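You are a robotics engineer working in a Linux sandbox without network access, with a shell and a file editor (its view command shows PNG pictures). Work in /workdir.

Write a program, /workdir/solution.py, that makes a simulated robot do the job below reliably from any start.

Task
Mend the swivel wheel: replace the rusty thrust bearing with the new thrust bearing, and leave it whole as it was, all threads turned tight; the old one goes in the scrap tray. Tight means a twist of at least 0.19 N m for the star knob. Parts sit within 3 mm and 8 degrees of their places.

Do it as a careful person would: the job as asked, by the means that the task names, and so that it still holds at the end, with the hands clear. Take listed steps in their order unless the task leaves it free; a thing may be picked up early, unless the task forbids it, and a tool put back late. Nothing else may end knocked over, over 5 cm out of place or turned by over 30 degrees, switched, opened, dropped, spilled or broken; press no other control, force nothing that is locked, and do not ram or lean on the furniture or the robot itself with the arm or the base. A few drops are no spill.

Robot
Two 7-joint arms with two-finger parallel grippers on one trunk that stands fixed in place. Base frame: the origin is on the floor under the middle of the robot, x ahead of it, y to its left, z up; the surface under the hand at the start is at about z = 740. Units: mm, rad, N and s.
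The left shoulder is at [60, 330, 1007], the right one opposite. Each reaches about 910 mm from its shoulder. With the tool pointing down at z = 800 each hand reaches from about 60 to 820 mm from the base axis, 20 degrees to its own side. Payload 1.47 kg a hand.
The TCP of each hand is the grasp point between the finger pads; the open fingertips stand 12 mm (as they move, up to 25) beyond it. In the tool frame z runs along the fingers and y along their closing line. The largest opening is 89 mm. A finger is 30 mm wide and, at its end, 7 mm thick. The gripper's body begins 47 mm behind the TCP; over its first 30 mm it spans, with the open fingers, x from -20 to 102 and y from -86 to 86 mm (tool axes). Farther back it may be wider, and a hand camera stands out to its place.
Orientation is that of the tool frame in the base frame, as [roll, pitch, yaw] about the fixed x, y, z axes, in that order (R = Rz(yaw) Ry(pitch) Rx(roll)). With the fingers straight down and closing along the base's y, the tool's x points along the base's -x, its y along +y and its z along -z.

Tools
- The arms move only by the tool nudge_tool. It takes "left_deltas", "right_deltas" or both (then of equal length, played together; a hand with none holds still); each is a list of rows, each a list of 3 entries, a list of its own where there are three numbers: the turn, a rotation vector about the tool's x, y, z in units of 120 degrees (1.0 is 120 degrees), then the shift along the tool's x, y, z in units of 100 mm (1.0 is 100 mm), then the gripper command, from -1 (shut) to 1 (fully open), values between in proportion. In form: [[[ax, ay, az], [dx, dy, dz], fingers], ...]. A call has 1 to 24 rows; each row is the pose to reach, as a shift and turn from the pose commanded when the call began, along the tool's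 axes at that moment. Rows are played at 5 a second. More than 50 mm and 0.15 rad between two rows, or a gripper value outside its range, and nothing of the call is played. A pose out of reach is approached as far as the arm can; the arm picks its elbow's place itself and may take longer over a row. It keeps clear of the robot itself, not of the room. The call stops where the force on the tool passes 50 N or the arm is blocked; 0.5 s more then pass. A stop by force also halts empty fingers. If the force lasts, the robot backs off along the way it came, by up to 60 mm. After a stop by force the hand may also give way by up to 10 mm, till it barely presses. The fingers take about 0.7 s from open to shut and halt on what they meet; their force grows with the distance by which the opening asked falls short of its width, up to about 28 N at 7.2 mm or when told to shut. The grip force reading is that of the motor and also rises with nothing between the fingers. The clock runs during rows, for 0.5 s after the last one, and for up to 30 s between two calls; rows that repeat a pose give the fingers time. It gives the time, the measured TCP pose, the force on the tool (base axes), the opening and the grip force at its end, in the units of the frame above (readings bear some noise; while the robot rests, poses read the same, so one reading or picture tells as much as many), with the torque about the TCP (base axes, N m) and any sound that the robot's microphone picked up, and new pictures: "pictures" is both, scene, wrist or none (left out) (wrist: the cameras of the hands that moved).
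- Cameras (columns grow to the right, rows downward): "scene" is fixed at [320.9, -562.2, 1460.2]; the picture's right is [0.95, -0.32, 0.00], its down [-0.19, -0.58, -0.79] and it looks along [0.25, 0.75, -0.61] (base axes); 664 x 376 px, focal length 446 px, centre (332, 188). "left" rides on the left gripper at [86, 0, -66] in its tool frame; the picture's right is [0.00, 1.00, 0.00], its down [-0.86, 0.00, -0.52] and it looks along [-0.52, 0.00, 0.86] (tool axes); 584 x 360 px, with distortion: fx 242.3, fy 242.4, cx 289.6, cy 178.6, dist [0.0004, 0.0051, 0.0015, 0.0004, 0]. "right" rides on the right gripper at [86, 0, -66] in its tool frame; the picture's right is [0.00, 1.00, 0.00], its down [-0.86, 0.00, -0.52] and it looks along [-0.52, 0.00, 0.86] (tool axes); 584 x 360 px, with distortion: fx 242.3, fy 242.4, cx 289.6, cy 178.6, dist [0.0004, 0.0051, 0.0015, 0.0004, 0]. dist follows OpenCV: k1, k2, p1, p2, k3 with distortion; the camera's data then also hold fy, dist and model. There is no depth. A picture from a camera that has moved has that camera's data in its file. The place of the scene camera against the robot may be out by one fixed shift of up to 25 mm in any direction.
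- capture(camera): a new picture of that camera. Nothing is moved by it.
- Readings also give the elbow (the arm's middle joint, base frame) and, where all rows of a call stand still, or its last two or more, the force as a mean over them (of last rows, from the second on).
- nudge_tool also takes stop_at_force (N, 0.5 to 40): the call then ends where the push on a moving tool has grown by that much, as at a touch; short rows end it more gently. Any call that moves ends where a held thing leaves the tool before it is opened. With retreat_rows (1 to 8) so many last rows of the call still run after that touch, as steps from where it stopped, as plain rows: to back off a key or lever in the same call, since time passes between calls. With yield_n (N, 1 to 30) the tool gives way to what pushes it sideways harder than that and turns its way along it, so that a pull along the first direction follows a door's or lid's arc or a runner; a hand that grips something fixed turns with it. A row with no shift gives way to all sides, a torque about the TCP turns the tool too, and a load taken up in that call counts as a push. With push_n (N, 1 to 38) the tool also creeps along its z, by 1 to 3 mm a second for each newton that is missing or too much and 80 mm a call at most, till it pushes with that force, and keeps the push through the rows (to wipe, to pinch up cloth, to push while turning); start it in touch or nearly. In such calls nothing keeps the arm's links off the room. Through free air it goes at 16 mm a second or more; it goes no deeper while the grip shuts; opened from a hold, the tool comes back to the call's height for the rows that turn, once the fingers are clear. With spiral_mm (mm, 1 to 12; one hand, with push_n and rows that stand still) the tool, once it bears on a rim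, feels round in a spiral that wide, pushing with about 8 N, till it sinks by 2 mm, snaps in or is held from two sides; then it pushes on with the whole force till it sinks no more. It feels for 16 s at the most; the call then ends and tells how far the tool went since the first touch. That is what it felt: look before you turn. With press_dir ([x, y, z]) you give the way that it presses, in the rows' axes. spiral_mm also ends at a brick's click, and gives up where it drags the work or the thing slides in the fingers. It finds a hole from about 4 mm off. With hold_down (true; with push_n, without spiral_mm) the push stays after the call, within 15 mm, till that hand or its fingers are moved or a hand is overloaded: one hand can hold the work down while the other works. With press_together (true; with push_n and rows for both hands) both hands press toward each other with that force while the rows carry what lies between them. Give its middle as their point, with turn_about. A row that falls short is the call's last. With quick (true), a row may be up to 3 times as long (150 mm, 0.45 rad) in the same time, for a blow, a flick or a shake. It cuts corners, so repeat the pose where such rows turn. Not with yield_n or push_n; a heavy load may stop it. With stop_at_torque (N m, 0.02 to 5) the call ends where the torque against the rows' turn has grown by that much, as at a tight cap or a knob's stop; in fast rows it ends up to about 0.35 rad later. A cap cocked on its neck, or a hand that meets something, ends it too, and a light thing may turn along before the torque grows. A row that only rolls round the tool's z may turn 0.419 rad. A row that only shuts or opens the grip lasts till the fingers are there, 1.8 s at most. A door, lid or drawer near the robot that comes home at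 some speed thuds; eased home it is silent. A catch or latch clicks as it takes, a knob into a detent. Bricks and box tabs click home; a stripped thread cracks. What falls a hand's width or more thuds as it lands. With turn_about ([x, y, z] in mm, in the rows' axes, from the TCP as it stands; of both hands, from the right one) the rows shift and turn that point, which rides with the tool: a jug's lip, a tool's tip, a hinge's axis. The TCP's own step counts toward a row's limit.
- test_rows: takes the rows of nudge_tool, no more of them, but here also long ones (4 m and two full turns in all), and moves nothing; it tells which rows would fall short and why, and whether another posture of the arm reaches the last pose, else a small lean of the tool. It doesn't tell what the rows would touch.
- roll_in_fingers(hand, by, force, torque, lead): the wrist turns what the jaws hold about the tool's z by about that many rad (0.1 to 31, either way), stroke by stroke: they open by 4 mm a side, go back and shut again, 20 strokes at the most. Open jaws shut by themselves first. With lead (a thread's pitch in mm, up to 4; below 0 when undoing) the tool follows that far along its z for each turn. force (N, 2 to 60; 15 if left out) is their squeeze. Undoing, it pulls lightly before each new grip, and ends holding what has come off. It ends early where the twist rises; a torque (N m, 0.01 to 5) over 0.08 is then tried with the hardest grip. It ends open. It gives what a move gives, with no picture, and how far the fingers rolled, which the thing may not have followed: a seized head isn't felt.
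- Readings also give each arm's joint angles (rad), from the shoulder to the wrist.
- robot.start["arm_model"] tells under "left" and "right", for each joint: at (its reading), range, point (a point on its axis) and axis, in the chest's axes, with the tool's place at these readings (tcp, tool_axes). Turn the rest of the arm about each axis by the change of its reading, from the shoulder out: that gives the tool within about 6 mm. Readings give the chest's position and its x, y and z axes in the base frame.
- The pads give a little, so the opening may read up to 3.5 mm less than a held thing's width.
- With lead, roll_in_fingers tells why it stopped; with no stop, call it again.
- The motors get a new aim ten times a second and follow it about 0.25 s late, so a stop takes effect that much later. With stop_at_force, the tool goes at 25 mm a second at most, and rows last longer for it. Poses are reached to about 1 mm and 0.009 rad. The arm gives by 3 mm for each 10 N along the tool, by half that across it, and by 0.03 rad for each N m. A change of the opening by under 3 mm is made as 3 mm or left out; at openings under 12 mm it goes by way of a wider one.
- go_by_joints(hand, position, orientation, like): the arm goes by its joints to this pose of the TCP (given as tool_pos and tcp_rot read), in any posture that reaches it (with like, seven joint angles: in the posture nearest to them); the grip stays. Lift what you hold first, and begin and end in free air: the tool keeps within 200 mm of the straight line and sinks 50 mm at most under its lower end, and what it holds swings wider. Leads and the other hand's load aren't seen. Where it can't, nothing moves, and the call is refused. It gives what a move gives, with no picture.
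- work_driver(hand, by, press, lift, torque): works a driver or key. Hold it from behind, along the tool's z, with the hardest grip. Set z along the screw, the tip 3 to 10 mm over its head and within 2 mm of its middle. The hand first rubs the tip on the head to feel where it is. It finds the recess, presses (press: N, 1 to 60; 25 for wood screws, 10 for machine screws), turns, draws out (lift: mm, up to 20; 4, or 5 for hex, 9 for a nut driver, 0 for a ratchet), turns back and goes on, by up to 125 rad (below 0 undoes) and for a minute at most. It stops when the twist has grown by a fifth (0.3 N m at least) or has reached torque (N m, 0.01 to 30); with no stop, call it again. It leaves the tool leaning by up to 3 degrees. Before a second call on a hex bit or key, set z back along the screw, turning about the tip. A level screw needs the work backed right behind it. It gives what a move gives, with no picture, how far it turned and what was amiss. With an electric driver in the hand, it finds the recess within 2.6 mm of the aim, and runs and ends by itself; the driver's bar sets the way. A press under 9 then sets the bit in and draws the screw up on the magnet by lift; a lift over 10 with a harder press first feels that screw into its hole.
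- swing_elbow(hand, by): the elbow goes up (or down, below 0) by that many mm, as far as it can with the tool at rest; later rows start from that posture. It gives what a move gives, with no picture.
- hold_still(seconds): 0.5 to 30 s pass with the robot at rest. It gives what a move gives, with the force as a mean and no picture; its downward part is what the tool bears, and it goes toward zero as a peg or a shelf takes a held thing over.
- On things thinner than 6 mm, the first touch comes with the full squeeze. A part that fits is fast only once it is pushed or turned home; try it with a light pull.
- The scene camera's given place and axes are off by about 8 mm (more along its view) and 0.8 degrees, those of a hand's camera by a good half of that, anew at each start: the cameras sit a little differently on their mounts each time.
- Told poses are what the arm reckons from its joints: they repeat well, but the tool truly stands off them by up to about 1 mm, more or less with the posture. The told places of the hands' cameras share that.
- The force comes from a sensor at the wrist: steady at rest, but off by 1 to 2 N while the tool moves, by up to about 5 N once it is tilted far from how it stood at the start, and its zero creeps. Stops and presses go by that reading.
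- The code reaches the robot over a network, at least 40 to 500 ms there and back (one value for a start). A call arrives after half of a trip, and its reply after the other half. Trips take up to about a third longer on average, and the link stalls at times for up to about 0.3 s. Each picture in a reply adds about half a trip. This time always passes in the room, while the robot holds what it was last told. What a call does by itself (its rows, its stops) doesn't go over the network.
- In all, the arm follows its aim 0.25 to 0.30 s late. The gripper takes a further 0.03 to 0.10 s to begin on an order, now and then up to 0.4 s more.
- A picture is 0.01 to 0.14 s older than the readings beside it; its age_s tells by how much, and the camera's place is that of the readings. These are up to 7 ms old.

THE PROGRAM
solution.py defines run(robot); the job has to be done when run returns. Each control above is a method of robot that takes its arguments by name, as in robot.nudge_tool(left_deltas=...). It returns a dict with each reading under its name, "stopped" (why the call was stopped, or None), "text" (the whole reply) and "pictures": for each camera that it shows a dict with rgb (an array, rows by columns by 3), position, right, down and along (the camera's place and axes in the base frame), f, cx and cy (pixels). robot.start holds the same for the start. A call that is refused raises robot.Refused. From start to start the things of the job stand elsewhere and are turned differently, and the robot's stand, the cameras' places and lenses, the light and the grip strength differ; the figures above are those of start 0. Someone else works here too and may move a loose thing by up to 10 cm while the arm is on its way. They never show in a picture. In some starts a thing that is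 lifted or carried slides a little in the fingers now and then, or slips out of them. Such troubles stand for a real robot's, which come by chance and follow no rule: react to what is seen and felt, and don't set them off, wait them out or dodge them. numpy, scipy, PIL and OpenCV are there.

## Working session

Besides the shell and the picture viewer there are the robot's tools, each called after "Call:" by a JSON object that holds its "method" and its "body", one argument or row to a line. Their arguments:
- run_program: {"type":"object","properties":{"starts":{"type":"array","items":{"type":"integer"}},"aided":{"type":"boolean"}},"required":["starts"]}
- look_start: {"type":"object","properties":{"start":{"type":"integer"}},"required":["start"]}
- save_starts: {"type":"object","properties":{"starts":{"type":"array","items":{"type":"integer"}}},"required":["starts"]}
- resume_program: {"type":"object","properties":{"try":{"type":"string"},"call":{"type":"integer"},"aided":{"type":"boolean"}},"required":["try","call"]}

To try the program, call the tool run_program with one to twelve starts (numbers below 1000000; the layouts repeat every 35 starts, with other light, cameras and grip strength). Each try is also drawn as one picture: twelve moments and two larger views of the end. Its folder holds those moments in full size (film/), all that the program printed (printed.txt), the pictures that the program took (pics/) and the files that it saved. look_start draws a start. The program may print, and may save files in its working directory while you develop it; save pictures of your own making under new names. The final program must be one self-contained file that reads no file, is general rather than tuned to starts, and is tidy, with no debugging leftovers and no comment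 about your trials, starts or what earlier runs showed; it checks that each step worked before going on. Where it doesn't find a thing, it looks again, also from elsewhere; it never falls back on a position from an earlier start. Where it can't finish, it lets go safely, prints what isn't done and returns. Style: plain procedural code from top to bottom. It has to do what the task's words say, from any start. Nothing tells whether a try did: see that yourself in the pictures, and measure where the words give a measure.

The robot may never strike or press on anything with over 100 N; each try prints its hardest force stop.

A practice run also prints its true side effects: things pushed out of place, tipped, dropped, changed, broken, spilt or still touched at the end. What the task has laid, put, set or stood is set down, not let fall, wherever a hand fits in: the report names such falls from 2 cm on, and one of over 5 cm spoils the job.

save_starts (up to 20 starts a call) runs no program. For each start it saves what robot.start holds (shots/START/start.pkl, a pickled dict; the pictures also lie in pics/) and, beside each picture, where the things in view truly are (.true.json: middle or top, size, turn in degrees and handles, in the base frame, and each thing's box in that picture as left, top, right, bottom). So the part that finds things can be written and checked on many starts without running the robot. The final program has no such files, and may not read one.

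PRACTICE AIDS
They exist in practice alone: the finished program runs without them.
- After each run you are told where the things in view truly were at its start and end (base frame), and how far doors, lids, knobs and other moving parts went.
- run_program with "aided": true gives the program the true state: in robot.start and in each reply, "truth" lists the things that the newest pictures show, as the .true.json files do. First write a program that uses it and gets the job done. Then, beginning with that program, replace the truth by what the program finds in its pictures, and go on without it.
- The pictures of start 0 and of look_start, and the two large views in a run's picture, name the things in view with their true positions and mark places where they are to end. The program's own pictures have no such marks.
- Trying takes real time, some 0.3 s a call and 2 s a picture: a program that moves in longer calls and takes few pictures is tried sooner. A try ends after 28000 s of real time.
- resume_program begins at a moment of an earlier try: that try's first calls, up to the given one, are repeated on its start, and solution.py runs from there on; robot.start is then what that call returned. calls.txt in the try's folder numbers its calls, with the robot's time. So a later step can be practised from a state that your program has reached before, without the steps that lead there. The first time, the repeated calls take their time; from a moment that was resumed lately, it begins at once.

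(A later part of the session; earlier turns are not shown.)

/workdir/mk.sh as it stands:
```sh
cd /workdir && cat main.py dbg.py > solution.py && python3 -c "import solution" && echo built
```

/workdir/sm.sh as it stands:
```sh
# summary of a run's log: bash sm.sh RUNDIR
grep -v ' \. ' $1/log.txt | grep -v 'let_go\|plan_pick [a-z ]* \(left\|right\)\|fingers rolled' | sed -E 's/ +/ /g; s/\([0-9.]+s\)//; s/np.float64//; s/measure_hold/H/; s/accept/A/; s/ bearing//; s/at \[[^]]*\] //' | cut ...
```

View /workdir/runs/017_start44/film.png

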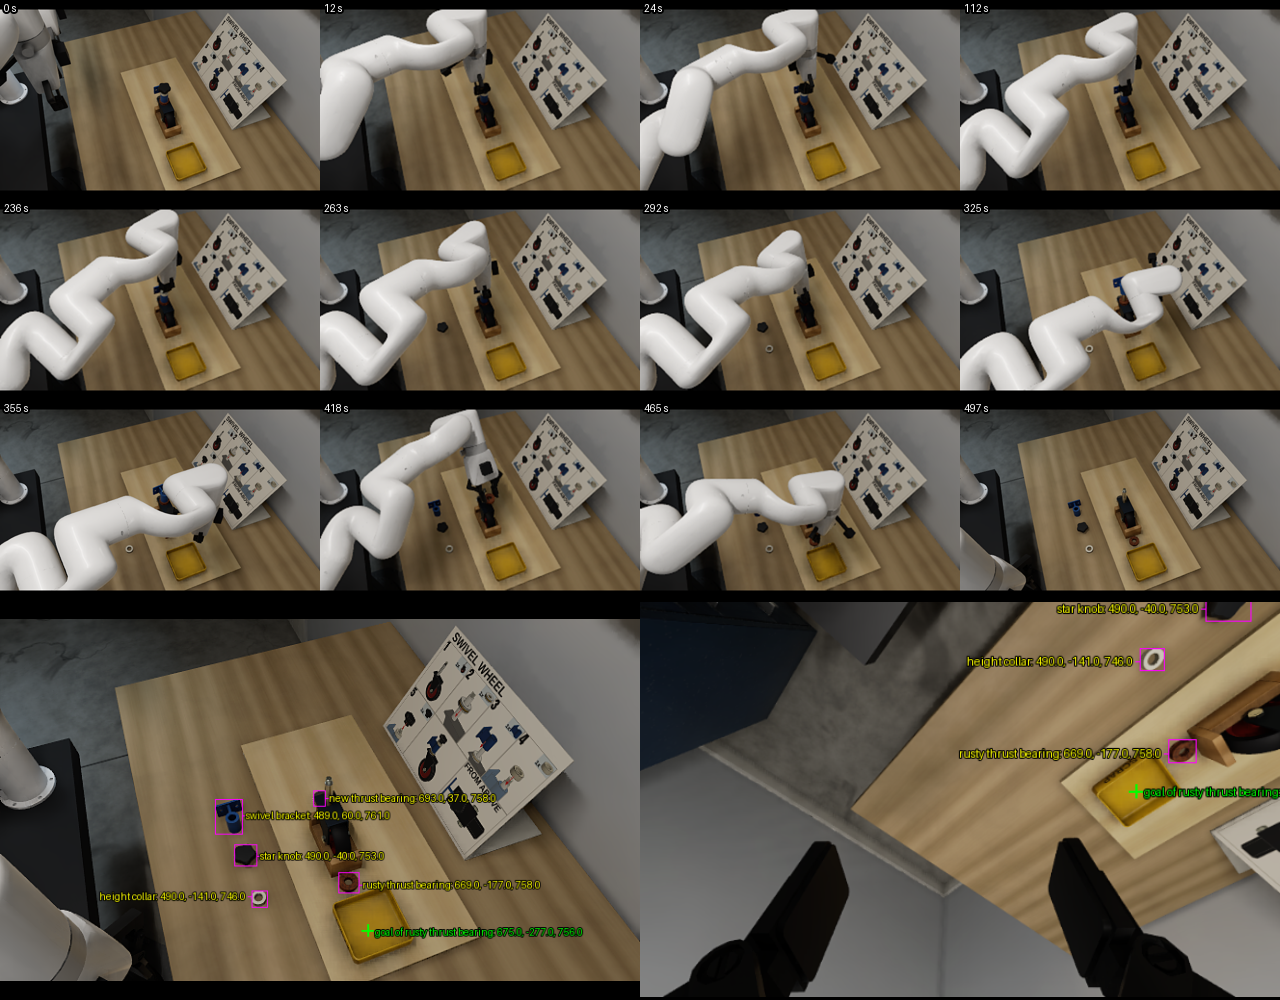

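```bash
cd /workdir && ls runs; for d in runs/01[3-7]_*; do n=$(grep -c "INJECTED" $d/log.txt 2>/dev/null); m=$(grep -c "!! [a-z]* the .* slipped" $d/log.txt 2>/dev/null); echo $d inj $n slipped $m $(grep -c "slipped" $d/printed.txt); done; grep -il "slip" runs/*/printed.txt | head -30
```

```text
003_start0
004_start0
005_start0
006_start0
007_start0
008_start0
009_start0
010_start2
010_start23
010_start4
010_start6
011_start0
012_start0
013_start0
013_start7
014_start1
014_start21
014_start23
014_start3
014_start7
014_start9
015_start12
015_start21
016_start21
016_start23
016_start43
016_start45
016_start47
016_start57
017_start23
017_start44
017_start45
017_start47
017_start48
017_start53
runs/013_start0 inj 0 slipped 1 1
runs/013_start7 inj 0 slipped 0 0
runs/014_start1 inj 0 slipped 0 0
runs/014_start21 inj 0 slipped 0 0
runs/014_start23 inj 0 slipped 0 0
runs/014_start3 inj 0 slipped 0 0
runs/014_start7 inj 0 slipped 0 0
runs/014_start9 inj 0 slipped 0 0
runs/015_start12 inj 0 slipped 0 0
runs/015_start21 inj 0 slipped 0 0
runs/016_start21 inj 1 slipped 1 1
runs/016_start23 inj 3 slipped 3 3
runs/016_start43 inj 2 slipped 2 2
runs/016_start45 inj 2 slipped 2 2
runs/016_start47 inj 1 slipped 1 1
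runs/016_start57 inj 1 slipped 1 1
runs/017_start23 inj 1 slipped 1 1
runs/017_start44 inj 3 slipped 3 3
runs/017_start45 inj 2 slipped 2 2
runs/017_start47 inj 0 slipped 0 0
runs/017_start48 inj 1 slipped 1 1
runs/017_start53 inj 2 slipped 2 2
runs/013_start0/printed.txt
runs/016_start21/printed.txt
runs/016_start23/printed.txt
runs/016_start43/printed.txt
runs/016_start45/printed.txt
runs/016_start47/printed.txt
runs/016_start57/printed.txt
runs/017_start23/printed.txt
runs/017_start44/printed.txt
runs/017_start45/printed.txt
runs/017_start48/printed.txt
runs/017_start53/printed.txt
```

```bash
cd /workdir && bash sm.sh runs/017_start48 140 | sed -n 1,140p
```

```text
 1 2.8 calibrate right
 7 8.9 = calibrate [ 80.5 -1.4 -58.6] 
 7 8.9 measure_stack [580. 5. 865.]
 15 23.5 = note rusty tilt 0 ERR [-0.2 0.5 2. ] ttilt 0 [0.89] 
 15 23.5 = note bracket tilt 0 ERR [-0.2 -0. 2. ] ttilt 0 [] 
 15 23.5 = note collar tilt 0 ERR [-0.2 0.5 2. ] ttilt 0 [] 
 15 23.5 = note knob tilt 0 ERR [-1.6 0.4 1.8] ttilt 0 [] 
 15 23.5 = measure_stack (True, [], (array([574.8, 0.5, 867. ]), (0.1), 'tilt 0 ERR [-1.6 0.4 1.8] ttilt 0')) 
 15 23.5 find ('tray',)
 19 29.4 = note tray tilt 0 ERR [-1.6 -1.4 -0.3] ttilt 0 [0.68] 
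 19 29.4 = A tray True share 0.68 col 0.45 
 19 29.4 find ('new',)
 25 40.0 = note new tilt 0 ERR [0.9 1. 1.8] ttilt 0 [0.67] 
 25 40.0 = A new True share 0.67 col 0.48 
 25 40.0 transfer ('knob', 'table')
 25 40.0 unscrew 
 38 245.2 = H knob [0.86, 0.86, 0.69] mid [-0.4 -0.1 19.8] up -0.00 tilt 1 ERR [2. 0. 0.3] ttilt 0 
 38 245.2 put ('knob', 'table')
 41 250.4 = H knob [0.9, 0.88, 0.83] mid [-0.4 -0.2 19.7] up -0.00 tilt 0 ERR [-0.1 0. 0.1] ttilt 1 
 44 256.7 = note knob tilt 0 ERR [-0.5 0.2 1. ] ttilt 1 [] 
 47 261.0 = note knob tilt 0 ERR [-0. -0.2 0.9] ttilt 0 [0.6] 
 47 261.0 transfer ('collar', 'table')
 47 261.0 pick ('collar', 'table')
 50 265.9 = note collar tilt 0 ERR [0.1 0.4 2. ] ttilt 0 [0.84, 0.84] 
 50 265.9 = A collar True share 0.84 col 0.78 
 55 274.7 = H collar [0.67, 0.67, 0.73] mid [-0.1 0. 21.8] up 0.00 tilt 0 ERR [0.3 0. 1.3] ttilt 0 
 55 274.7 put ('collar', 'table')
 58 279.2 = H collar [0.61, 0.61, 0.6] mid [-0.1 -0. 21.4] up 0.00 tilt 0 ERR [-0.1 0.2 1.4] ttilt 0 
 61 284.3 = note collar tilt 0 ERR [0.2 0.5 1.9] ttilt 0 [] 
 64 288.6 = note collar tilt 0 ERR [0.2 0.6 1.9] ttilt 0 [0.77] 
 64 288.6 transfer ('bracket', 'table')
 64 288.6 pick ('bracket', 'table')
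 68 293.7 = note bracket tilt 0 ERR [-0.1 0.8 1.9] ttilt 0 [0.89, 0.94] 
 68 293.7 = A bracket True share 0.89 col 0.60 
 73 303.4 = H bracket [0.78, 0.85, 0.85] mid [-0.1 -0. 13.6] up -0.00 tilt 0 ERR [0. 0.6 1.3] ttilt 0 
 73 303.4 put ('bracket', 'table')
 76 308.3 = H bracket [0.81, 0.84, 0.85] mid [-0.2 0. 19.9] up -0.00 tilt 0 ERR [1.3 0. 0.8] ttilt 0 
 79 314.1 = note bracket tilt 0 ERR [1.1 0.2 0.9] ttilt 0 [] 
 82 318.5 = note bracket tilt 0 ERR [0.7 0.3 0.7] ttilt 0 [0.91] 
 82 318.5 transfer ('rusty', 'tray')
 82 318.5 pick ('rusty', 'tray')
 86 323.7 = note rusty tilt 0 ERR [-0.7 -0.1 2. ] ttilt 0 [0.76, 0.76] 
 86 323.7 = A rusty True share 0.76 col 0.81 
 91 334.2 = H rusty [0.56, 0.54, 0.6] mid [11.2 0. 23.2] up 0.60 tilt 0 ERR [-0.6 0.4 1.5] ttilt 0 
 91 334.2 put ('rusty', 'tray')
 97 342.9 = H rusty [0.5, 0.5, 0.7] mid [12.5 -0.1 25.2] up 0.60 tilt 0 ERR [-0.2 0.1 1.5] ttilt 3 
 97 342.9 = note tray tilt 0 ERR [5.1 0.6 1.9] ttilt 0 [0.46, 0.0] 
 97 342.9 = A tray True share 0.46 col 0.61 
100 348.4 = note rusty tilt 0 ERR [-0.1 0.2 1.3] ttilt 3 [] 
103 352.7 = note tray tilt 0 ERR [4.5 0.9 1.8] ttilt 0 [0.68] 
104 353.6 = A rusty False share 0.25 col 0.25 tilt 90 ERR [-80. 51.9 12.5] ttilt 0 
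104 353.6 = A rusty False share 0.11 col 0.01 tilt 0 ERR [-17.9 16.3 1.6] ttilt 0 
104 353.6 find ('rusty',)
106 356.7 = note rusty tilt 0 ERR [-0.4 -0.3 1.7] ttilt 0 [0.11, 0.25, 0.34, 0.89] 
106 356.7 = A rusty True share 0.89 col 0.60 
106 356.7 transfer ('new', 'stem')
106 356.7 pick ('new', 'stem')
110 365.9 = note new tilt 0 ERR [0.4 0.8 2.2] ttilt 0 [0.64] 
114 371.4 = note new tilt 0 ERR [0.6 1. 1.9] ttilt 0 [0.67] 
119 380.1 = H new [0.54, 0.66, 0.67] mid [ 9.6 -0.1 23.4] up 0.30 tilt 0 ERR [0.8 0.1 1.4] ttilt 1 
119 380.1 put ('new', 'stem')
121 382.3 INJECTED DROP new 2
123 385.1 TEXT right joints allow a turn about the tool's z of: [5.061, -1.396] | heard: thud, thud
123 385.1 !! put the new slipped out of the fingers
123 385.1 back_off 
125 387.9 find ('new',)
127 389.9 = A new False share 0.06 col 0.00 tilt 0 ERR [ 519.7 -518.6 867. ] ttilt 0 
134 402.9 = A new False share 0.19 col 0.91 tilt 90 ERR [ 380.9 -1197.5 755.4] ttilt 0 
134 402.9 = A new False share 0.16 col 1.00 tilt 90 ERR [ 570.7 -1220.4 755.4] ttilt 0 
134 402.9 = A new False share 0.10 col 0.97 tilt 90 ERR [ 653.9 -1196.9 755.7] ttilt 0 
136 407.6 = A new False share 0.17 col 0.19 tilt 90 ERR [ 601.4 -823.7 755.6] ttilt 0 
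142 419.6 = A new False share 0.18 col 0.92 tilt 90 ERR [ 416.3 -1186. 755.7] ttilt 0 
144 424.3 = A new False share 0.11 col 0.99 tilt 90 ERR [ 536.7 -1193.4 755.7] ttilt 0 
152 439.2 = A new False share 0.16 col 0.93 tilt 90 ERR [ 321.4 -1187.5 755.7] ttilt 0 
156 452.6 = A new False share 0.16 col 0.21 tilt 90 ERR [ 593.7 -821.9 755.2] ttilt 0 
156 452.6 = A new False share 0.15 col 0.90 tilt 90 ERR [ 440. -1184.6 755.7] ttilt 0 
157 456.5 calibrate left
163 464.4 = calibrate [ 85.6 -3.1 -65. ] 
165 472.4 = A new False share 0.28 col 0.98 tilt 90 ERR [689.6 158.7 755.6] ttilt 0 
165 472.4 = A new False share 0.10 col 0.99 tilt 90 ERR [552.6 158.3 755.8] ttilt 0 
170 488.4 = A new False share 0.31 col 0.02 tilt 90 ERR [ 606.1 -842.8 755.5] ttilt 0 
182 522.3 = A new False share 0.18 col 0.98 tilt 90 ERR [636.6 156.4 755.6] ttilt 0 
182 522.3 = A new False share 0.11 col 0.99 tilt 90 ERR [541. 157.5 755.5] ttilt 0 
187 533.8 TEXT left hand out of reach, approached as far as the arm can: row 4 (row 4: the arm is stretched; short by 5.0 mm and 0.087 rad) 
188 534.5 TEXT left hand out of reach, approached as far as the arm can: row 1 (row 1: the arm is stretched; short by 5.0 mm and 0.087 rad) 
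189 535.3 TEXT left hand out of reach, approached as far as the arm can: row 1 (row 1: the arm is stretched; short by 5.0 mm and 0.087 rad) 
190 536.1 TEXT left hand out of reach, approached as far as the arm can: row 1 (row 1: the arm is stretched; short by 5.0 mm and 0.087 rad) 
191 536.9 TEXT left hand out of reach, approached as far as the arm can: row 1 (row 1: the arm is stretched; short by 5.0 mm and 0.087 rad) 
192 537.8 TEXT left hand out of reach, approached as far as the arm can: row 1 (row 1: the arm is stretched; short by 5.0 mm and 0.087 rad) 
193 538.6 TEXT left hand out of reach, approached as far as the arm can: row 1 (row 1: the arm is stretched; short by 5.0 mm and 0.087 rad) 
194 539.5 TEXT left hand out of reach, approached as far as the arm can: row 1 (row 1: the arm is stretched; short by 6.0 mm and 0.087 rad) 
200 558.1 = note new tilt 90 ERR [ 609.4 -1196.8 755.4] ttilt 0 [0.11, 0.18, 0.35, 0.26] 
200 558.1 = A new True share 0.35 col 0.78 
200 558.1 pick ('new', 'stem')
201 562.7 TEXT right hand out of reach, approached as far as the arm can: row 16 (row 16: the arm is stretched; short by 2.0 mm and 0.07 rad
202 563.5 TEXT right hand out of reach, approached as far as the arm can: row 1 (row 1: the arm is stretched; short by 2.0 mm and 0.087 rad)
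203 564.3 TEXT right hand out of reach, approached as far as the arm can: row 1 (row 1: the arm is stretched; short by 2.0 mm and 0.07 rad) 
204 565.2 TEXT right hand out of reach, approached as far as the arm can: row 1 (row 1: the arm is stretched; short by 1.0 mm and 0.07 rad) 
205 566.1 TEXT right hand out of reach, approached as far as the arm can: row 1 (row 1: the arm is stretched; short by 2.0 mm and 0.087 rad)
206 566.9 TEXT right hand out of reach, approached as far as the arm can: row 1 (row 1: the arm is stretched; short by 2.0 mm and 0.087 rad)
207 567.8 TEXT right hand out of reach, approached as far as the arm can: row 1 (row 1: the arm is stretched; short by 2.0 mm and 0.087 rad)
208 568.9 TEXT right hand out of reach, approached as far as the arm can: row 1 (row 1: the arm is stretched; short by 2.0 mm and 0.07 rad) 
208 568.9 !! pick the arm doesn't reach that far
208 568.9 back_off 
210 571.9 find ('new',)
212 576.5 = A new False share 0.29 col 0.64 tilt 90 ERR [ 632.2 -1208.2 755.4] ttilt 0 
214 584.6 = A new False share 0.04 col 0.76 tilt 0 ERR [ 519.9 -518.5 867. ] ttilt 0 
218 590.4 = A new False share 0.12 col 0.99 tilt 90 ERR [ 245.9 -210. 755.6] ttilt 0 
222 598.4 = A new False share 0.07 col 0.38 tilt 90 ERR [ 190.6 -267.7 755.8] ttilt 0 
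228 613.8 = A new False share 0.14 col 0.97 tilt 90 ERR [535.3 154.2 755.5] ttilt 0 
228 613.8 = A new False share 0.13 col 0.98 tilt 90 ERR [616.9 155.9 755.5] ttilt 0 
233 628.3 = A new False share 0.32 col 0.01 tilt 90 ERR [ 629.1 -841.4 767.6] ttilt 0 
235 631.3 = A new False share 0.37 col 0.13 tilt 90 ERR [ 601.9 -835. 755.6] ttilt 0 
246 656.2 = A new False share 0.36 col 0.01 tilt 90 ERR [ 607.2 -842.5 755.5] ttilt 0 
255 676.5 = A new False share 0.19 col 0.78 tilt 0 ERR [644.2 158. 741.3] ttilt 0 
255 676.5 = A new False share 0.14 col 0.80 tilt 0 ERR [627.6 157.8 741.5] ttilt 0 
255 676.5 = A new False share 0.13 col 0.98 tilt 90 ERR [468.9 157.1 755.8] ttilt 0 
260 688.2 TEXT left hand out of reach, approached as far as the arm can: row 4 (row 4: the arm is stretched; short by 6.0 mm and 0.087 rad) 
261 689.0 TEXT left hand out of reach, approached as far as the arm can: row 1 (row 1: the arm is stretched; short by 4.0 mm and 0.07 rad) |
262 689.9 TEXT left hand out of reach, approached as far as the arm can: row 1 (row 1: the arm is stretched; short by 4.0 mm and 0.087 rad) 
263 690.7 TEXT left hand out of reach, approached as far as the arm can: row 1 (row 1: the arm is stretched; short by 4.0 mm and 0.087 rad) 
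264 691.5 TEXT left hand out of reach, approached as far as the arm can: row 1 (row 1: the arm is stretched; short by 5.0 mm and 0.087 rad) 
265 692.3 TEXT left hand out of reach, approached as far as the arm can: row 1 (row 1: the arm is stretched; short by 5.0 mm and 0.087 rad) 
266 693.1 TEXT left hand out of reach, approached as far as the arm can: row 1 (row 1: the arm is stretched; short by 4.0 mm and 0.087 rad) 
267 693.8 TEXT left hand out of reach, approached as far as the arm can: row 1 (row 1: the arm is stretched; short by 4.0 mm and 0.087 rad) 
273 712.8 = A new False share 0.31 col 0.87 tilt 90 ERR [ 612.9 -1199.1 755.5] ttilt 0 
273 712.8 = A new False share 0.24 col 0.82 tilt 90 ERR [ 540.5 -1199.3 755.5] ttilt 0 
276 718.0 = A new False share 0.60 col 0.24 tilt 90 ERR [ 597.5 -831.9 767.6] ttilt 0 
276 718.0 = A new False share 0.41 col 0.29 tilt 90 ERR [ 302.6 -503.3 755.5] ttilt 0 
278 721.8 !! find the new isn't to be seen
278 721.8 back_off 
280 724.5 find ('new',)
282 730.2 = A new False share 0.27 col 0.14 tilt 90 ERR [ 611. -836.3 756. ] ttilt 0 
282 730.2 = A new False share 0.24 col 0.61 tilt 90 ERR [ 630.6 -1206.6 755.5] ttilt 0 
284 737.1 = A new False share 0.06 col 0.74 tilt 0 ERR [ 520. -518.5 867. ] ttilt 0 
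300 777.6 TEXT left hand out of reach, approached as far as the arm can: row 23 (row 23: joint 7 at its end (1 is at the shoulder); short by
301 778.4 TEXT left hand out of reach, approached as far as the arm can: row 1 (row 1: joint 7 at its end (1 is at the shoulder); short by 2
309 788.2 = A new False share 0.18 col 0.12 tilt 90 ERR [ 605.7 -816.3 755.7] ttilt 0 
309 788.2 = A new False share 0.13 col 0.89 tilt 90 ERR [ 474.3 -1188.5 755.8] ttilt 0 
309 788.2 = A new False share 0.09 col 0.91 tilt 90 ERR [ 649.3 -1190.5 755.8] ttilt 0 
```

```bash
cd /workdir && grep -n "slipped" -B10 -A6 runs/013_start0/log.txt | cut -c1-200 | head -60; cat runs/013_start0/printed.txt | tail -5; ls runs/013_start0
```

```text
119- 79  327.5   pick ('rusty bearing', 'tray')
120- 79  327.5     = plan_pick rusty bearing left [568.0 100.5 896.6 y-180 l-0.78] w 39.4 (0.6s)
121- 80  331.6     . l  8  [569.3 100.1 940.9 y180 l-0.77] w 57.6 F [-0.4  0.6 -0.9] Tz -0.09  
122- 81  332.5     . l  1 {'pictures': 'wrist'} [569.0 100.2 941.3 y180 l-0.78] w 57.6 F [-0.5  0.8 -0.4] Tz -0.09  
123- 81  332.5     = accept rusty bearing True share 0.46 col 0.53 at [574.5 100.7 876.1] tilt 0 ERR [-0.5  0.7  5.1] ttilt 0  (0.0s)
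124- 81  332.5     = plan_pick rusty bearing left [567.5 100.7 900.3 y-180 l-0.78] w 39.4 (0.6s)
125- 82  334.2     . l  1  [568.0 100.4 940.0 y180 l-0.78] w 57.6 F [-0.3  0.7 -0.4] Tz -0.08  
126- 83  337.0     . l  10 {'stop_at_force': 7} [567.4 101.1 900.7 y180 l-0.78] w 57.6 F [-0.1  0.7 -0.4] Tz -0.09  
127- 84  338.8     . l  1  [567.2 100.7 901.8 y180 l-0.78] w 39.3 F [-0.5  0.9  2. ] Tz -0.07  
128- 85  340.0     . l  17 {'stop_at_force': 10} [566.9 100.3 913.8 y180 l-0.78] w 16.0 F [-0.3  0.4  1.4] Tz -0.08 STOP stopped in row 3 (left hand): the held thing left the tool; the commanded pose 
129: 85  340.0     !! pick the rusty bearing slipped out of the fingers
130- 85  340.0   back_off 
131- 85  340.0     let_go 
132- 86  341.4       . l  1  [566.9 100.7 913.7 y180 l-0.78] w 43.5 F [-0.2  0.6 -0.4] Tz -0.08  
133- 87  343.1     . l  5 {'stop_at_force': 10} [566.8 100.1 933.8 y180 l-0.78] w 43.5 F [-0.1  0.5 -0.5] Tz -0.07  
134- 87  343.1   find ('rusty bearing',)
135- 88  344.4     . l  2  [568.0 102.8 979.2 y186 l-0.67] w 43.5 F [-0.2  0.8 -0.5] Tz -0.09  
Trying again: the rusty bearing slipped out of the fingers.
The new bearing is in, the knob is tight, and the rusty bearing is in the tray.
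calls.txt
film
film.png
log.txt
pics
printed.txt
rec.pkl
solution.py
```

```bash
cd /workdir && for d in runs/01[3-7]_*; do echo -n "$d: "; grep "measure_hold" $d/log.txt | sed -E 's/.*measure_hold ([a-z]+).* mid \[ *([-0-9.]+) +([-0-9.]+) +([-0-9.]+) *\].*/\1:\4/' | tr '\n' ' ' | cut -c1-330; echo; done
```

```text
runs/013_start0: knob:20.7 knob:20.6 collar:21.7 collar:21.7 bracket:11.7 bracket:11.7 rusty:23.3 rusty:22. rusty:23.3 new:20.6 new:20.5 bracket:12.6 bracket:16.5 collar:21.7 collar:21.9 knob:15. knob:15. 

runs/013_start7: 
runs/014_start1: knob:18.9 knob:18.9 collar:21. collar:14.7 collar:23.4 collar:23.7 bracket:12.9 bracket:13. rusty:22.9 rusty:27.7 rusty:23.7 rusty:20. rusty:20. rusty:19.9 new:21. new:21.2 bracket:12. bracket:12. collar:21.8 collar:21.9 knob:13.8 knob:13.7 

runs/014_start21: knob:21.1 knob:21. collar:21.4 collar:21.4 bracket:12.8 bracket:13.1 rusty:22.3 

runs/014_start23: knob:19.5 knob:19.3 collar:21.5 collar:21.4 bracket:12.2 bracket:12.3 rusty:22.7 rusty:22.7 

runs/014_start3: knob:18.3 knob:18.3 collar:21.6 collar:21.7 bracket:13.2 bracket:13.4 rusty:22.5 rusty:22.4 rusty:22.3 rusty:22.4 new:21.4 new:21.2 bracket:11.8 bracket:11.8 collar:21.9 collar:22. knob:15.5 knob:15.4 

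runs/014_start7: knob:20.6 knob:20.7 collar:22. collar:19.3 bracket:13.1 bracket:15.9 rusty:22.2 rusty:21.2 new:20.6 new:20.5 bracket:11.7 bracket:11.6 collar:20.9 collar:21.2 knob:14.7 knob:14.6 

runs/014_start9: knob:18.4 knob:18.3 collar:22.3 collar:22.2 bracket:13.4 bracket:13.5 rusty:22.2 rusty:19.6 rusty:19.6 rusty:21.9 rusty:21. rusty:21. rusty:21. new:20.6 new:20.5 new:20.5 new:20.5 new:20.5 new:20.4 new:20.6 new:20.5 new:20.5 new:20.5 new:20.5 new:20.4 new:20.6 new:20.2 new:21.9 new:21.9 bracket:12.2 bracket:12.1 collar:21.4 coll

runs/015_start12: 
runs/015_start21: 
runs/016_start21: knob:16.2 knob:16.1 collar:21.6 collar:21.4 bracket:13. bracket:13.1 rusty:22.2 rusty:21.6 new:21.2 new:21. bracket:12.5 bracket:12.3 collar:22.1 collar:22.1 knob:14.9 knob:14.8 

runs/016_start23: knob:20.6 knob:22.1 knob:22. knob:16.4 knob:16. knob:21.6 knob:21.6 collar:21.5 collar:21.9 bracket:12. bracket:12.2 rusty:22.6 rusty:22.5 new:23. new:23.2 new:23. new:15. new:15.4 new:22.6 new:14.3 new:21.1 new:31.4 

runs/016_start43: knob:16.2 knob:16.2 collar:21.3 collar:21.5 bracket:13.4 bracket:13.5 rusty:22.6 rusty:22.7 rusty:22.6 new:22. new:21.4 new:21. new:21. new:20.9 new:20.9 new:20.5 new:20.5 new:20.5 new:20.7 bracket:12. bracket:12.1 collar:21.1 collar:21.8 collar:21.8 knob:14.7 knob:14.7 

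runs/016_start45: knob:21.5 knob:21.5 collar:20.6 collar:20.5 bracket:12.4 bracket:12.2 rusty:22.5 rusty:21.8 

runs/016_start47: knob:17.7 knob:17.5 collar:21.3 

runs/016_start57: knob:21.2 knob:21.1 collar:21. collar:21.5 bracket:12.2 bracket:12.2 rusty:22.2 rusty:22. new:21.4 new:21.3 bracket:11.3 bracket:11.4 collar:21.2 collar:21.5 knob:14.8 knob:14.9 

runs/017_start23: knob:22.3 collar:20.9 collar:20.7 bracket:13.1 bracket:13.3 rusty:21.9 rusty:22.1 new:22.1 new:22. bracket:12. bracket:12. collar:21.2 collar:21.4 

runs/017_start44: knob:17.4 knob:17.5 collar:22.8 collar:22.6 bracket:13.6 bracket:14.2 bracket:14.1 rusty:22.9 

runs/017_start45: knob:20.1 knob:20.2 collar:20.4 collar:20.6 bracket:13.2 bracket:17.9 bracket:17.6 rusty:23.6 

runs/017_start47: knob:16.5 knob:16.5 collar:20.4 collar:21.1 bracket:12.6 bracket:12.6 rusty:22.3 rusty:22. new:20.9 new:20.9 new:21.7 new:21.9 bracket:12.3 bracket:12.2 collar:21.5 collar:22.1 knob:14.2 knob:14.1 

runs/017_start48: knob:19.8 knob:19.7 collar:21.8 collar:21.4 bracket:13.6 bracket:19.9 rusty:23.2 rusty:25.2 new:23.4 

runs/017_start53: knob:20.3 knob:20.2 collar:21.7 collar:21.6 bracket:13.5 bracket:13.7 rusty:22.9 
```

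```bash
cd /workdir
bash mk.sh && python -c "import solution" && grep -c INJECTED solution.py
```

```text
built
0
```

Call:
{"method": "run_program", "body": {
  "starts": [100,101,102,103,104,110,113,116,119,120,121,122],
  "aided": true
}}

```text
start 100: the program ran to its end; ended at 699 s after 213 calls; force stops 0; side effects: none; picture: runs/018_start100/film.png
truly, at the start (base frame, mm): new thrust bearing middle [502.0, 268.0, 758.0], turned 10.0 degrees; swivel bracket middle [575.0, 115.0, 898.0], turned -90.0 degrees; height collar middle [575.0, 100.0, 925.0], turned -90.0 degrees; star knob middle [575.0, 100.0, 945.0], turned -90.0 degrees; rusty thrust bearing middle [575.0, 100.0, 871.0], turned -90.0 degrees; scrap top [575.0, -125.0, 756.0], turned -90.0 degrees; swivel wheel fork middle [575.0, 68.0, 848.0], turned -90.0 degrees; scrap tray middle [575.0, -125.0, 766.0], turned -90.0 degrees
truly, at the end (base frame, mm): new thrust bearing middle [575.0, 100.0, 871.0], turned 15.0 degrees; swivel bracket middle [575.0, 114.0, 898.0], turned -91.0 degrees; height collar middle [575.0, 100.0, 925.0], turned -89.0 degrees; star knob middle [575.0, 100.0, 945.0], turned 146.0 degrees; rusty thrust bearing middle [572.0, -127.0, 762.0], turned -105.0 degrees; scrap top [575.0, -125.0, 756.0], turned -90.0 degrees
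The new bearing is in, the knob is tight, and the rusty bearing is in the tray.

start 101: the program ran to its end; ended at 722 s after 242 calls; force stops 0; side effects: none; picture: runs/018_start101/film.png
truly, at the start (base frame, mm): new thrust bearing middle [562.0, 160.0, 758.0], turned 37.0 degrees; swivel bracket middle [625.0, 15.0, 898.0], turned -90.0 degrees; height collar middle [625.0, 0.0, 925.0], turned -90.0 degrees; star knob middle [625.0, 0.0, 945.0], turned -90.0 degrees; rusty thrust bearing middle [625.0, 0.0, 871.0], turned -90.0 degrees; scrap top [625.0, -225.0, 756.0], turned -90.0 degrees
truly, at the end (base frame, mm): new thrust bearing middle [625.0, 1.0, 871.0], turned 35.0 degrees; swivel bracket middle [625.0, 15.0, 898.0], turned -90.0 degrees; height collar middle [625.0, 0.0, 925.0], turned -103.0 degrees; star knob middle [625.0, 0.0, 945.0], turned -86.0 degrees; rusty thrust bearing middle [627.0, -225.0, 762.0], turned 120.0 degrees; scrap top [625.0, -225.0, 756.0], turned -90.0 degrees
Trying again: the arm doesn't reach that far.
the arm doesn't reach that far
Trying again: the arm doesn't reach that far.
the arm doesn't reach that far
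Trying again: the arm doesn't reach that far.
the arm doesn't reach that far
Trying again: the arm doesn't reach that far.
Trying again: the fingers missed the collar.
The new bearing is in, the knob is tight, and the rusty bearing is in the tray.

start 102: the program ran to its end; ended at 720 s after 223 calls; force stops 0; side effects: none; picture: runs/018_start102/film.png
truly, at the start (base frame, mm): new thrust bearing middle [651.0, 217.0, 758.0], turned -84.0 degrees; swivel bracket middle [625.0, 115.0, 898.0], turned -90.0 degrees; height collar middle [625.0, 100.0, 925.0], turned -90.0 degrees; star knob middle [625.0, 100.0, 945.0], turned -90.0 degrees; rusty thrust bearing middle [625.0, 100.0, 871.0], turned -90.0 degrees; scrap top [625.0, -125.0, 756.0], turned -90.0 degrees; swivel wheel fork middle [625.0, 68.0, 848.0], turned -90.0 degrees; scrap tray middle [625.0, -125.0, 766.0], turned -90.0 degrees
truly, at the end (base frame, mm): new thrust bearing middle [625.0, 100.0, 871.0], turned -89.0 degrees; swivel bracket middle [625.0, 114.0, 898.0], turned -90.0 degrees; height collar middle [625.0, 100.0, 925.0], turned -90.0 degrees; star knob middle [625.0, 100.0, 945.0], turned 150.0 degrees; rusty thrust bearing middle [622.0, -127.0, 762.0], turned -106.0 degrees; scrap top [625.0, -125.0, 756.0], turned -90.0 degrees
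The new bearing is in, the knob is tight, and the rusty bearing is in the tray.

start 103: the program ran to its end; ended at 748 s after 221 calls; force stops 0; side effects: none; picture: runs/018_start103/film.png
truly, at the start (base frame, mm): new thrust bearing middle [472.0, 151.0, 758.0], turned -169.0 degrees; swivel bracket middle [575.0, 65.0, 898.0], turned -90.0 degrees; height collar middle [575.0, 50.0, 925.0], turned -90.0 degrees; star knob middle [575.0, 50.0, 945.0], turned -90.0 degrees; rusty thrust bearing middle [575.0, 50.0, 871.0], turned -90.0 degrees; scrap top [575.0, -175.0, 756.0], turned -90.0 degrees; swivel wheel fork middle [575.0, 18.0, 848.0], turned -90.0 degrees
truly, at the end (base frame, mm): new thrust bearing middle [575.0, 50.0, 871.0], turned -170.0 degrees; swivel bracket middle [576.0, 64.0, 898.0], turned -93.0 degrees; height collar middle [575.0, 50.0, 925.0], turned -85.0 degrees; star knob middle [575.0, 50.0, 945.0], turned 178.0 degrees; rusty thrust bearing middle [573.0, -174.0, 762.0], turned -120.0 degrees; scrap top [575.0, -175.0, 756.0], turned -90.0 degrees
The new bearing is in, the knob is tight, and the rusty bearing is in the tray.

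start 104: the program ran to its end; ended at 1262 s after 479 calls; force stops 0; side effects: none; picture: runs/018_start104/film.png
truly, at the start (base frame, mm): new thrust bearing middle [614.0, 175.0, 758.0], turned 106.0 degrees; swivel bracket middle [575.0, 115.0, 898.0], turned -90.0 degrees; height collar middle [575.0, 100.0, 925.0], turned -90.0 degrees; star knob middle [575.0, 100.0, 945.0], turned -90.0 degrees; rusty thrust bearing middle [575.0, 100.0, 871.0], turned -90.0 degrees; scrap top [575.0, -125.0, 756.0], turned -90.0 degrees; swivel wheel fork middle [575.0, 68.0, 848.0], turned -90.0 degrees; scrap tray middle [575.0, -125.0, 766.0], turned -90.0 degrees
truly, at the end (base frame, mm): new thrust bearing middle [575.0, 100.0, 871.0], turned 106.0 degrees; swivel bracket middle [575.0, 114.0, 898.0], turned -89.0 degrees; height collar middle [575.0, 100.0, 925.0], turned -91.0 degrees; star knob middle [575.0, 100.0, 945.0], turned -59.0 degrees; rusty thrust bearing middle [572.0, -127.0, 762.0], turned -105.0 degrees; scrap top [575.0, -125.0, 756.0], turned -90.0 degrees
Trying again: the knob slipped out of the fingers.
Trying again: the knob slipped out of the fingers.
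Trying again: the knob doesn't stay in one place.
Trying again: the collar isn't to be seen.
Trying again: there is no room to take the knob.
The new bearing is in, the knob is tight, and the rusty bearing is in the tray.

start 110: the program ran to its end; ended at 713 s after 227 calls; force stops 0; side effects: none; picture: runs/018_start110/film.png
truly, at the start (base frame, mm): new thrust bearing middle [516.0, 201.0, 758.0], turned 131.0 degrees; swivel bracket middle [625.0, 65.0, 898.0], turned -90.0 degrees; height collar middle [625.0, 50.0, 925.0], turned -90.0 degrees; star knob middle [625.0, 50.0, 945.0], turned -90.0 degrees; rusty thrust bearing middle [625.0, 50.0, 871.0], turned -90.0 degrees; scrap top [625.0, -175.0, 756.0], turned -90.0 degrees; swivel wheel fork middle [625.0, 18.0, 848.0], turned -90.0 degrees
truly, at the end (base frame, mm): new thrust bearing middle [625.0, 50.0, 871.0], turned 131.0 degrees; swivel bracket middle [625.0, 64.0, 898.0], turned -90.0 degrees; height collar middle [625.0, 50.0, 925.0], turned -114.0 degrees; star knob middle [625.0, 50.0, 945.0], turned 145.0 degrees; rusty thrust bearing middle [622.0, -175.0, 762.0], turned -120.0 degrees; scrap top [625.0, -175.0, 756.0], turned -90.0 degrees
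Trying again: the bracket slipped out of the fingers.
The new bearing is in, the knob is tight, and the rusty bearing is in the tray.

start 113: the program ran to its end; ended at 726 s after 210 calls; force stops 0; side effects: none; picture: runs/018_start113/film.png
truly, at the start (base frame, mm): new thrust bearing middle [604.0, 54.0, 758.0], turned 40.0 degrees; swivel bracket middle [675.0, 65.0, 898.0], turned -90.0 degrees; height collar middle [675.0, 50.0, 925.0], turned -90.0 degrees; star knob middle [675.0, 50.0, 945.0], turned -90.0 degrees; rusty thrust bearing middle [675.0, 50.0, 871.0], turned -90.0 degrees; scrap top [675.0, -175.0, 756.0], turned -90.0 degrees
truly, at the end (base frame, mm): new thrust bearing middle [675.0, 50.0, 871.0], turned 58.0 degrees; swivel bracket middle [675.0, 64.0, 898.0], turned -91.0 degrees; height collar middle [675.0, 50.0, 925.0], turned -75.0 degrees; star knob middle [675.0, 50.0, 945.0], turned -34.0 degrees; rusty thrust bearing middle [675.0, -173.0, 762.0], turned -135.0 degrees; scrap top [675.0, -175.0, 756.0], turned -90.0 degrees
The new bearing is in, the knob is tight, and the rusty bearing is in the tray.

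start 116: the program ran to its end; ended at 739 s after 239 calls; force stops 0; side effects: none; picture: runs/018_start116/film.png
truly, at the start (base frame, mm): new thrust bearing middle [517.0, 56.0, 758.0], turned -85.0 degrees; swivel bracket middle [625.0, 15.0, 898.0], turned -90.0 degrees; height collar middle [625.0, 0.0, 925.0], turned -90.0 degrees; star knob middle [625.0, 0.0, 945.0], turned -90.0 degrees; rusty thrust bearing middle [625.0, 0.0, 871.0], turned -90.0 degrees; scrap top [625.0, -225.0, 756.0], turned -90.0 degrees; swivel wheel fork middle [625.0, -32.0, 848.0], turned -90.0 degrees
truly, at the end (base frame, mm): new thrust bearing middle [625.0, 0.0, 871.0], turned -88.0 degrees; swivel bracket middle [626.0, 15.0, 898.0], turned -90.0 degrees; height collar middle [626.0, 0.0, 925.0], turned -92.0 degrees; star knob middle [625.0, 0.0, 945.0], turned -122.0 degrees; rusty thrust bearing middle [626.0, -223.0, 762.0], turned -15.0 degrees; scrap top [625.0, -225.0, 756.0], turned -90.0 degrees
Trying again: the arm doesn't reach that far.
the arm doesn't reach that far
Trying again: the arm doesn't reach that far.
the arm doesn't reach that far
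Trying again: the arm doesn't reach that far.
the arm doesn't reach that far
Trying again: the arm doesn't reach that far.
the arm doesn't reach that far
Trying again: the bracket slipped out of the fingers.
The new bearing is in, the knob is tight, and the rusty bearing is in the tray.

start 119: the program ran to its end; ended at 729 s after 217 calls; force stops 0; side effects: none; picture: runs/018_start119/film.png
truly, at the start (base frame, mm): new thrust bearing middle [479.0, 252.0, 758.0], turned -125.0 degrees; swivel bracket middle [575.0, 65.0, 898.0], turned -90.0 degrees; height collar middle [575.0, 50.0, 925.0], turned -90.0 degrees; star knob middle [575.0, 50.0, 945.0], turned -90.0 degrees; rusty thrust bearing middle [575.0, 50.0, 871.0], turned -90.0 degrees; scrap top [575.0, -175.0, 756.0], turned -90.0 degrees; swivel wheel fork middle [575.0, 18.0, 848.0], turned -90.0 degrees; scrap tray middle [575.0, -175.0, 766.0], turned -90.0 degrees
truly, at the end (base frame, mm): new thrust bearing middle [575.0, 50.0, 871.0], turned -121.0 degrees; swivel bracket middle [575.0, 64.0, 898.0], turned -90.0 degrees; height collar middle [575.0, 50.0, 925.0], turned -120.0 degrees; star knob middle [575.0, 50.0, 945.0], turned 144.0 degrees; rusty thrust bearing middle [574.0, -177.0, 762.0], turned -120.0 degrees; scrap top [575.0, -175.0, 756.0], turned -90.0 degrees
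The new bearing is in, the knob is tight, and the rusty bearing is in the tray.

start 120: the program ran to its end; ended at 728 s after 218 calls; force stops 0; side effects: none; picture: runs/018_start120/film.png
truly, at the start (base frame, mm): new thrust bearing middle [559.0, 235.0, 758.0], turned -29.0 degrees; swivel bracket middle [575.0, 65.0, 898.0], turned -90.0 degrees; height collar middle [575.0, 50.0, 925.0], turned -90.0 degrees; star knob middle [575.0, 50.0, 945.0], turned -90.0 degrees; rusty thrust bearing middle [575.0, 50.0, 871.0], turned -90.0 degrees; scrap top [575.0, -175.0, 756.0], turned -90.0 degrees; swivel wheel fork middle [575.0, 18.0, 848.0], turned -90.0 degrees; scrap tray middle [575.0, -175.0, 766.0], turned -90.0 degrees
truly, at the end (base frame, mm): new thrust bearing middle [575.0, 50.0, 871.0], turned -30.0 degrees; swivel bracket middle [575.0, 64.0, 898.0], turned -91.0 degrees; height collar middle [575.0, 50.0, 925.0], turned -106.0 degrees; star knob middle [575.0, 50.0, 945.0], turned 144.0 degrees; rusty thrust bearing middle [574.0, -177.0, 762.0], turned -120.0 degrees; scrap top [575.0, -175.0, 756.0], turned -90.0 degrees
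The new bearing is in, the knob is tight, and the rusty bearing is in the tray.

start 121: the program ran to its end; ended at 713 s after 214 calls; force stops 0; side effects: none; picture: runs/018_start121/film.png
truly, at the start (base frame, mm): new thrust bearing middle [472.0, 128.0, 758.0], turned 83.0 degrees; swivel bracket middle [575.0, 65.0, 898.0], turned -90.0 degrees; height collar middle [575.0, 50.0, 925.0], turned -90.0 degrees; star knob middle [575.0, 50.0, 945.0], turned -90.0 degrees; rusty thrust bearing middle [575.0, 50.0, 871.0], turned -90.0 degrees; scrap top [575.0, -175.0, 756.0], turned -90.0 degrees; swivel wheel fork middle [575.0, 18.0, 848.0], turned -90.0 degrees
truly, at the end (base frame, mm): new thrust bearing middle [575.0, 50.0, 871.0], turned 86.0 degrees; swivel bracket middle [575.0, 64.0, 898.0], turned -91.0 degrees; height collar middle [575.0, 50.0, 925.0], turned -88.0 degrees; star knob middle [575.0, 50.0, 945.0], turned 142.0 degrees; rusty thrust bearing middle [572.0, -178.0, 762.0], turned -104.0 degrees; scrap top [575.0, -175.0, 756.0], turned -90.0 degrees
The new bearing is in, the knob is tight, and the rusty bearing is in the tray.

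start 122: the program ran to its end; ended at 736 s after 254 calls; force stops 0; side effects: none; picture: runs/018_start122/film.png
truly, at the start (base frame, mm): new thrust bearing middle [602.0, 323.0, 758.0], turned -72.0 degrees; swivel bracket middle [575.0, 165.0, 898.0], turned -90.0 degrees; height collar middle [575.0, 150.0, 925.0], turned -90.0 degrees; star knob middle [575.0, 150.0, 945.0], turned -90.0 degrees; rusty thrust bearing middle [575.0, 150.0, 871.0], turned -90.0 degrees; scrap top [575.0, -75.0, 756.0], turned -90.0 degrees; swivel wheel fork middle [575.0, 118.0, 848.0], turned -90.0 degrees
truly, at the end (base frame, mm): new thrust bearing middle [575.0, 150.0, 871.0], turned -73.0 degrees; swivel bracket middle [575.0, 164.0, 898.0], turned -91.0 degrees; height collar middle [575.0, 150.0, 925.0], turned -103.0 degrees; star knob middle [575.0, 150.0, 945.0], turned 152.0 degrees; rusty thrust bearing middle [573.0, -77.0, 762.0], turned -90.0 degrees; scrap top [575.0, -75.0, 756.0], turned -90.0 degrees
The new bearing is in, the knob is tight, and the rusty bearing is in the tray.
```

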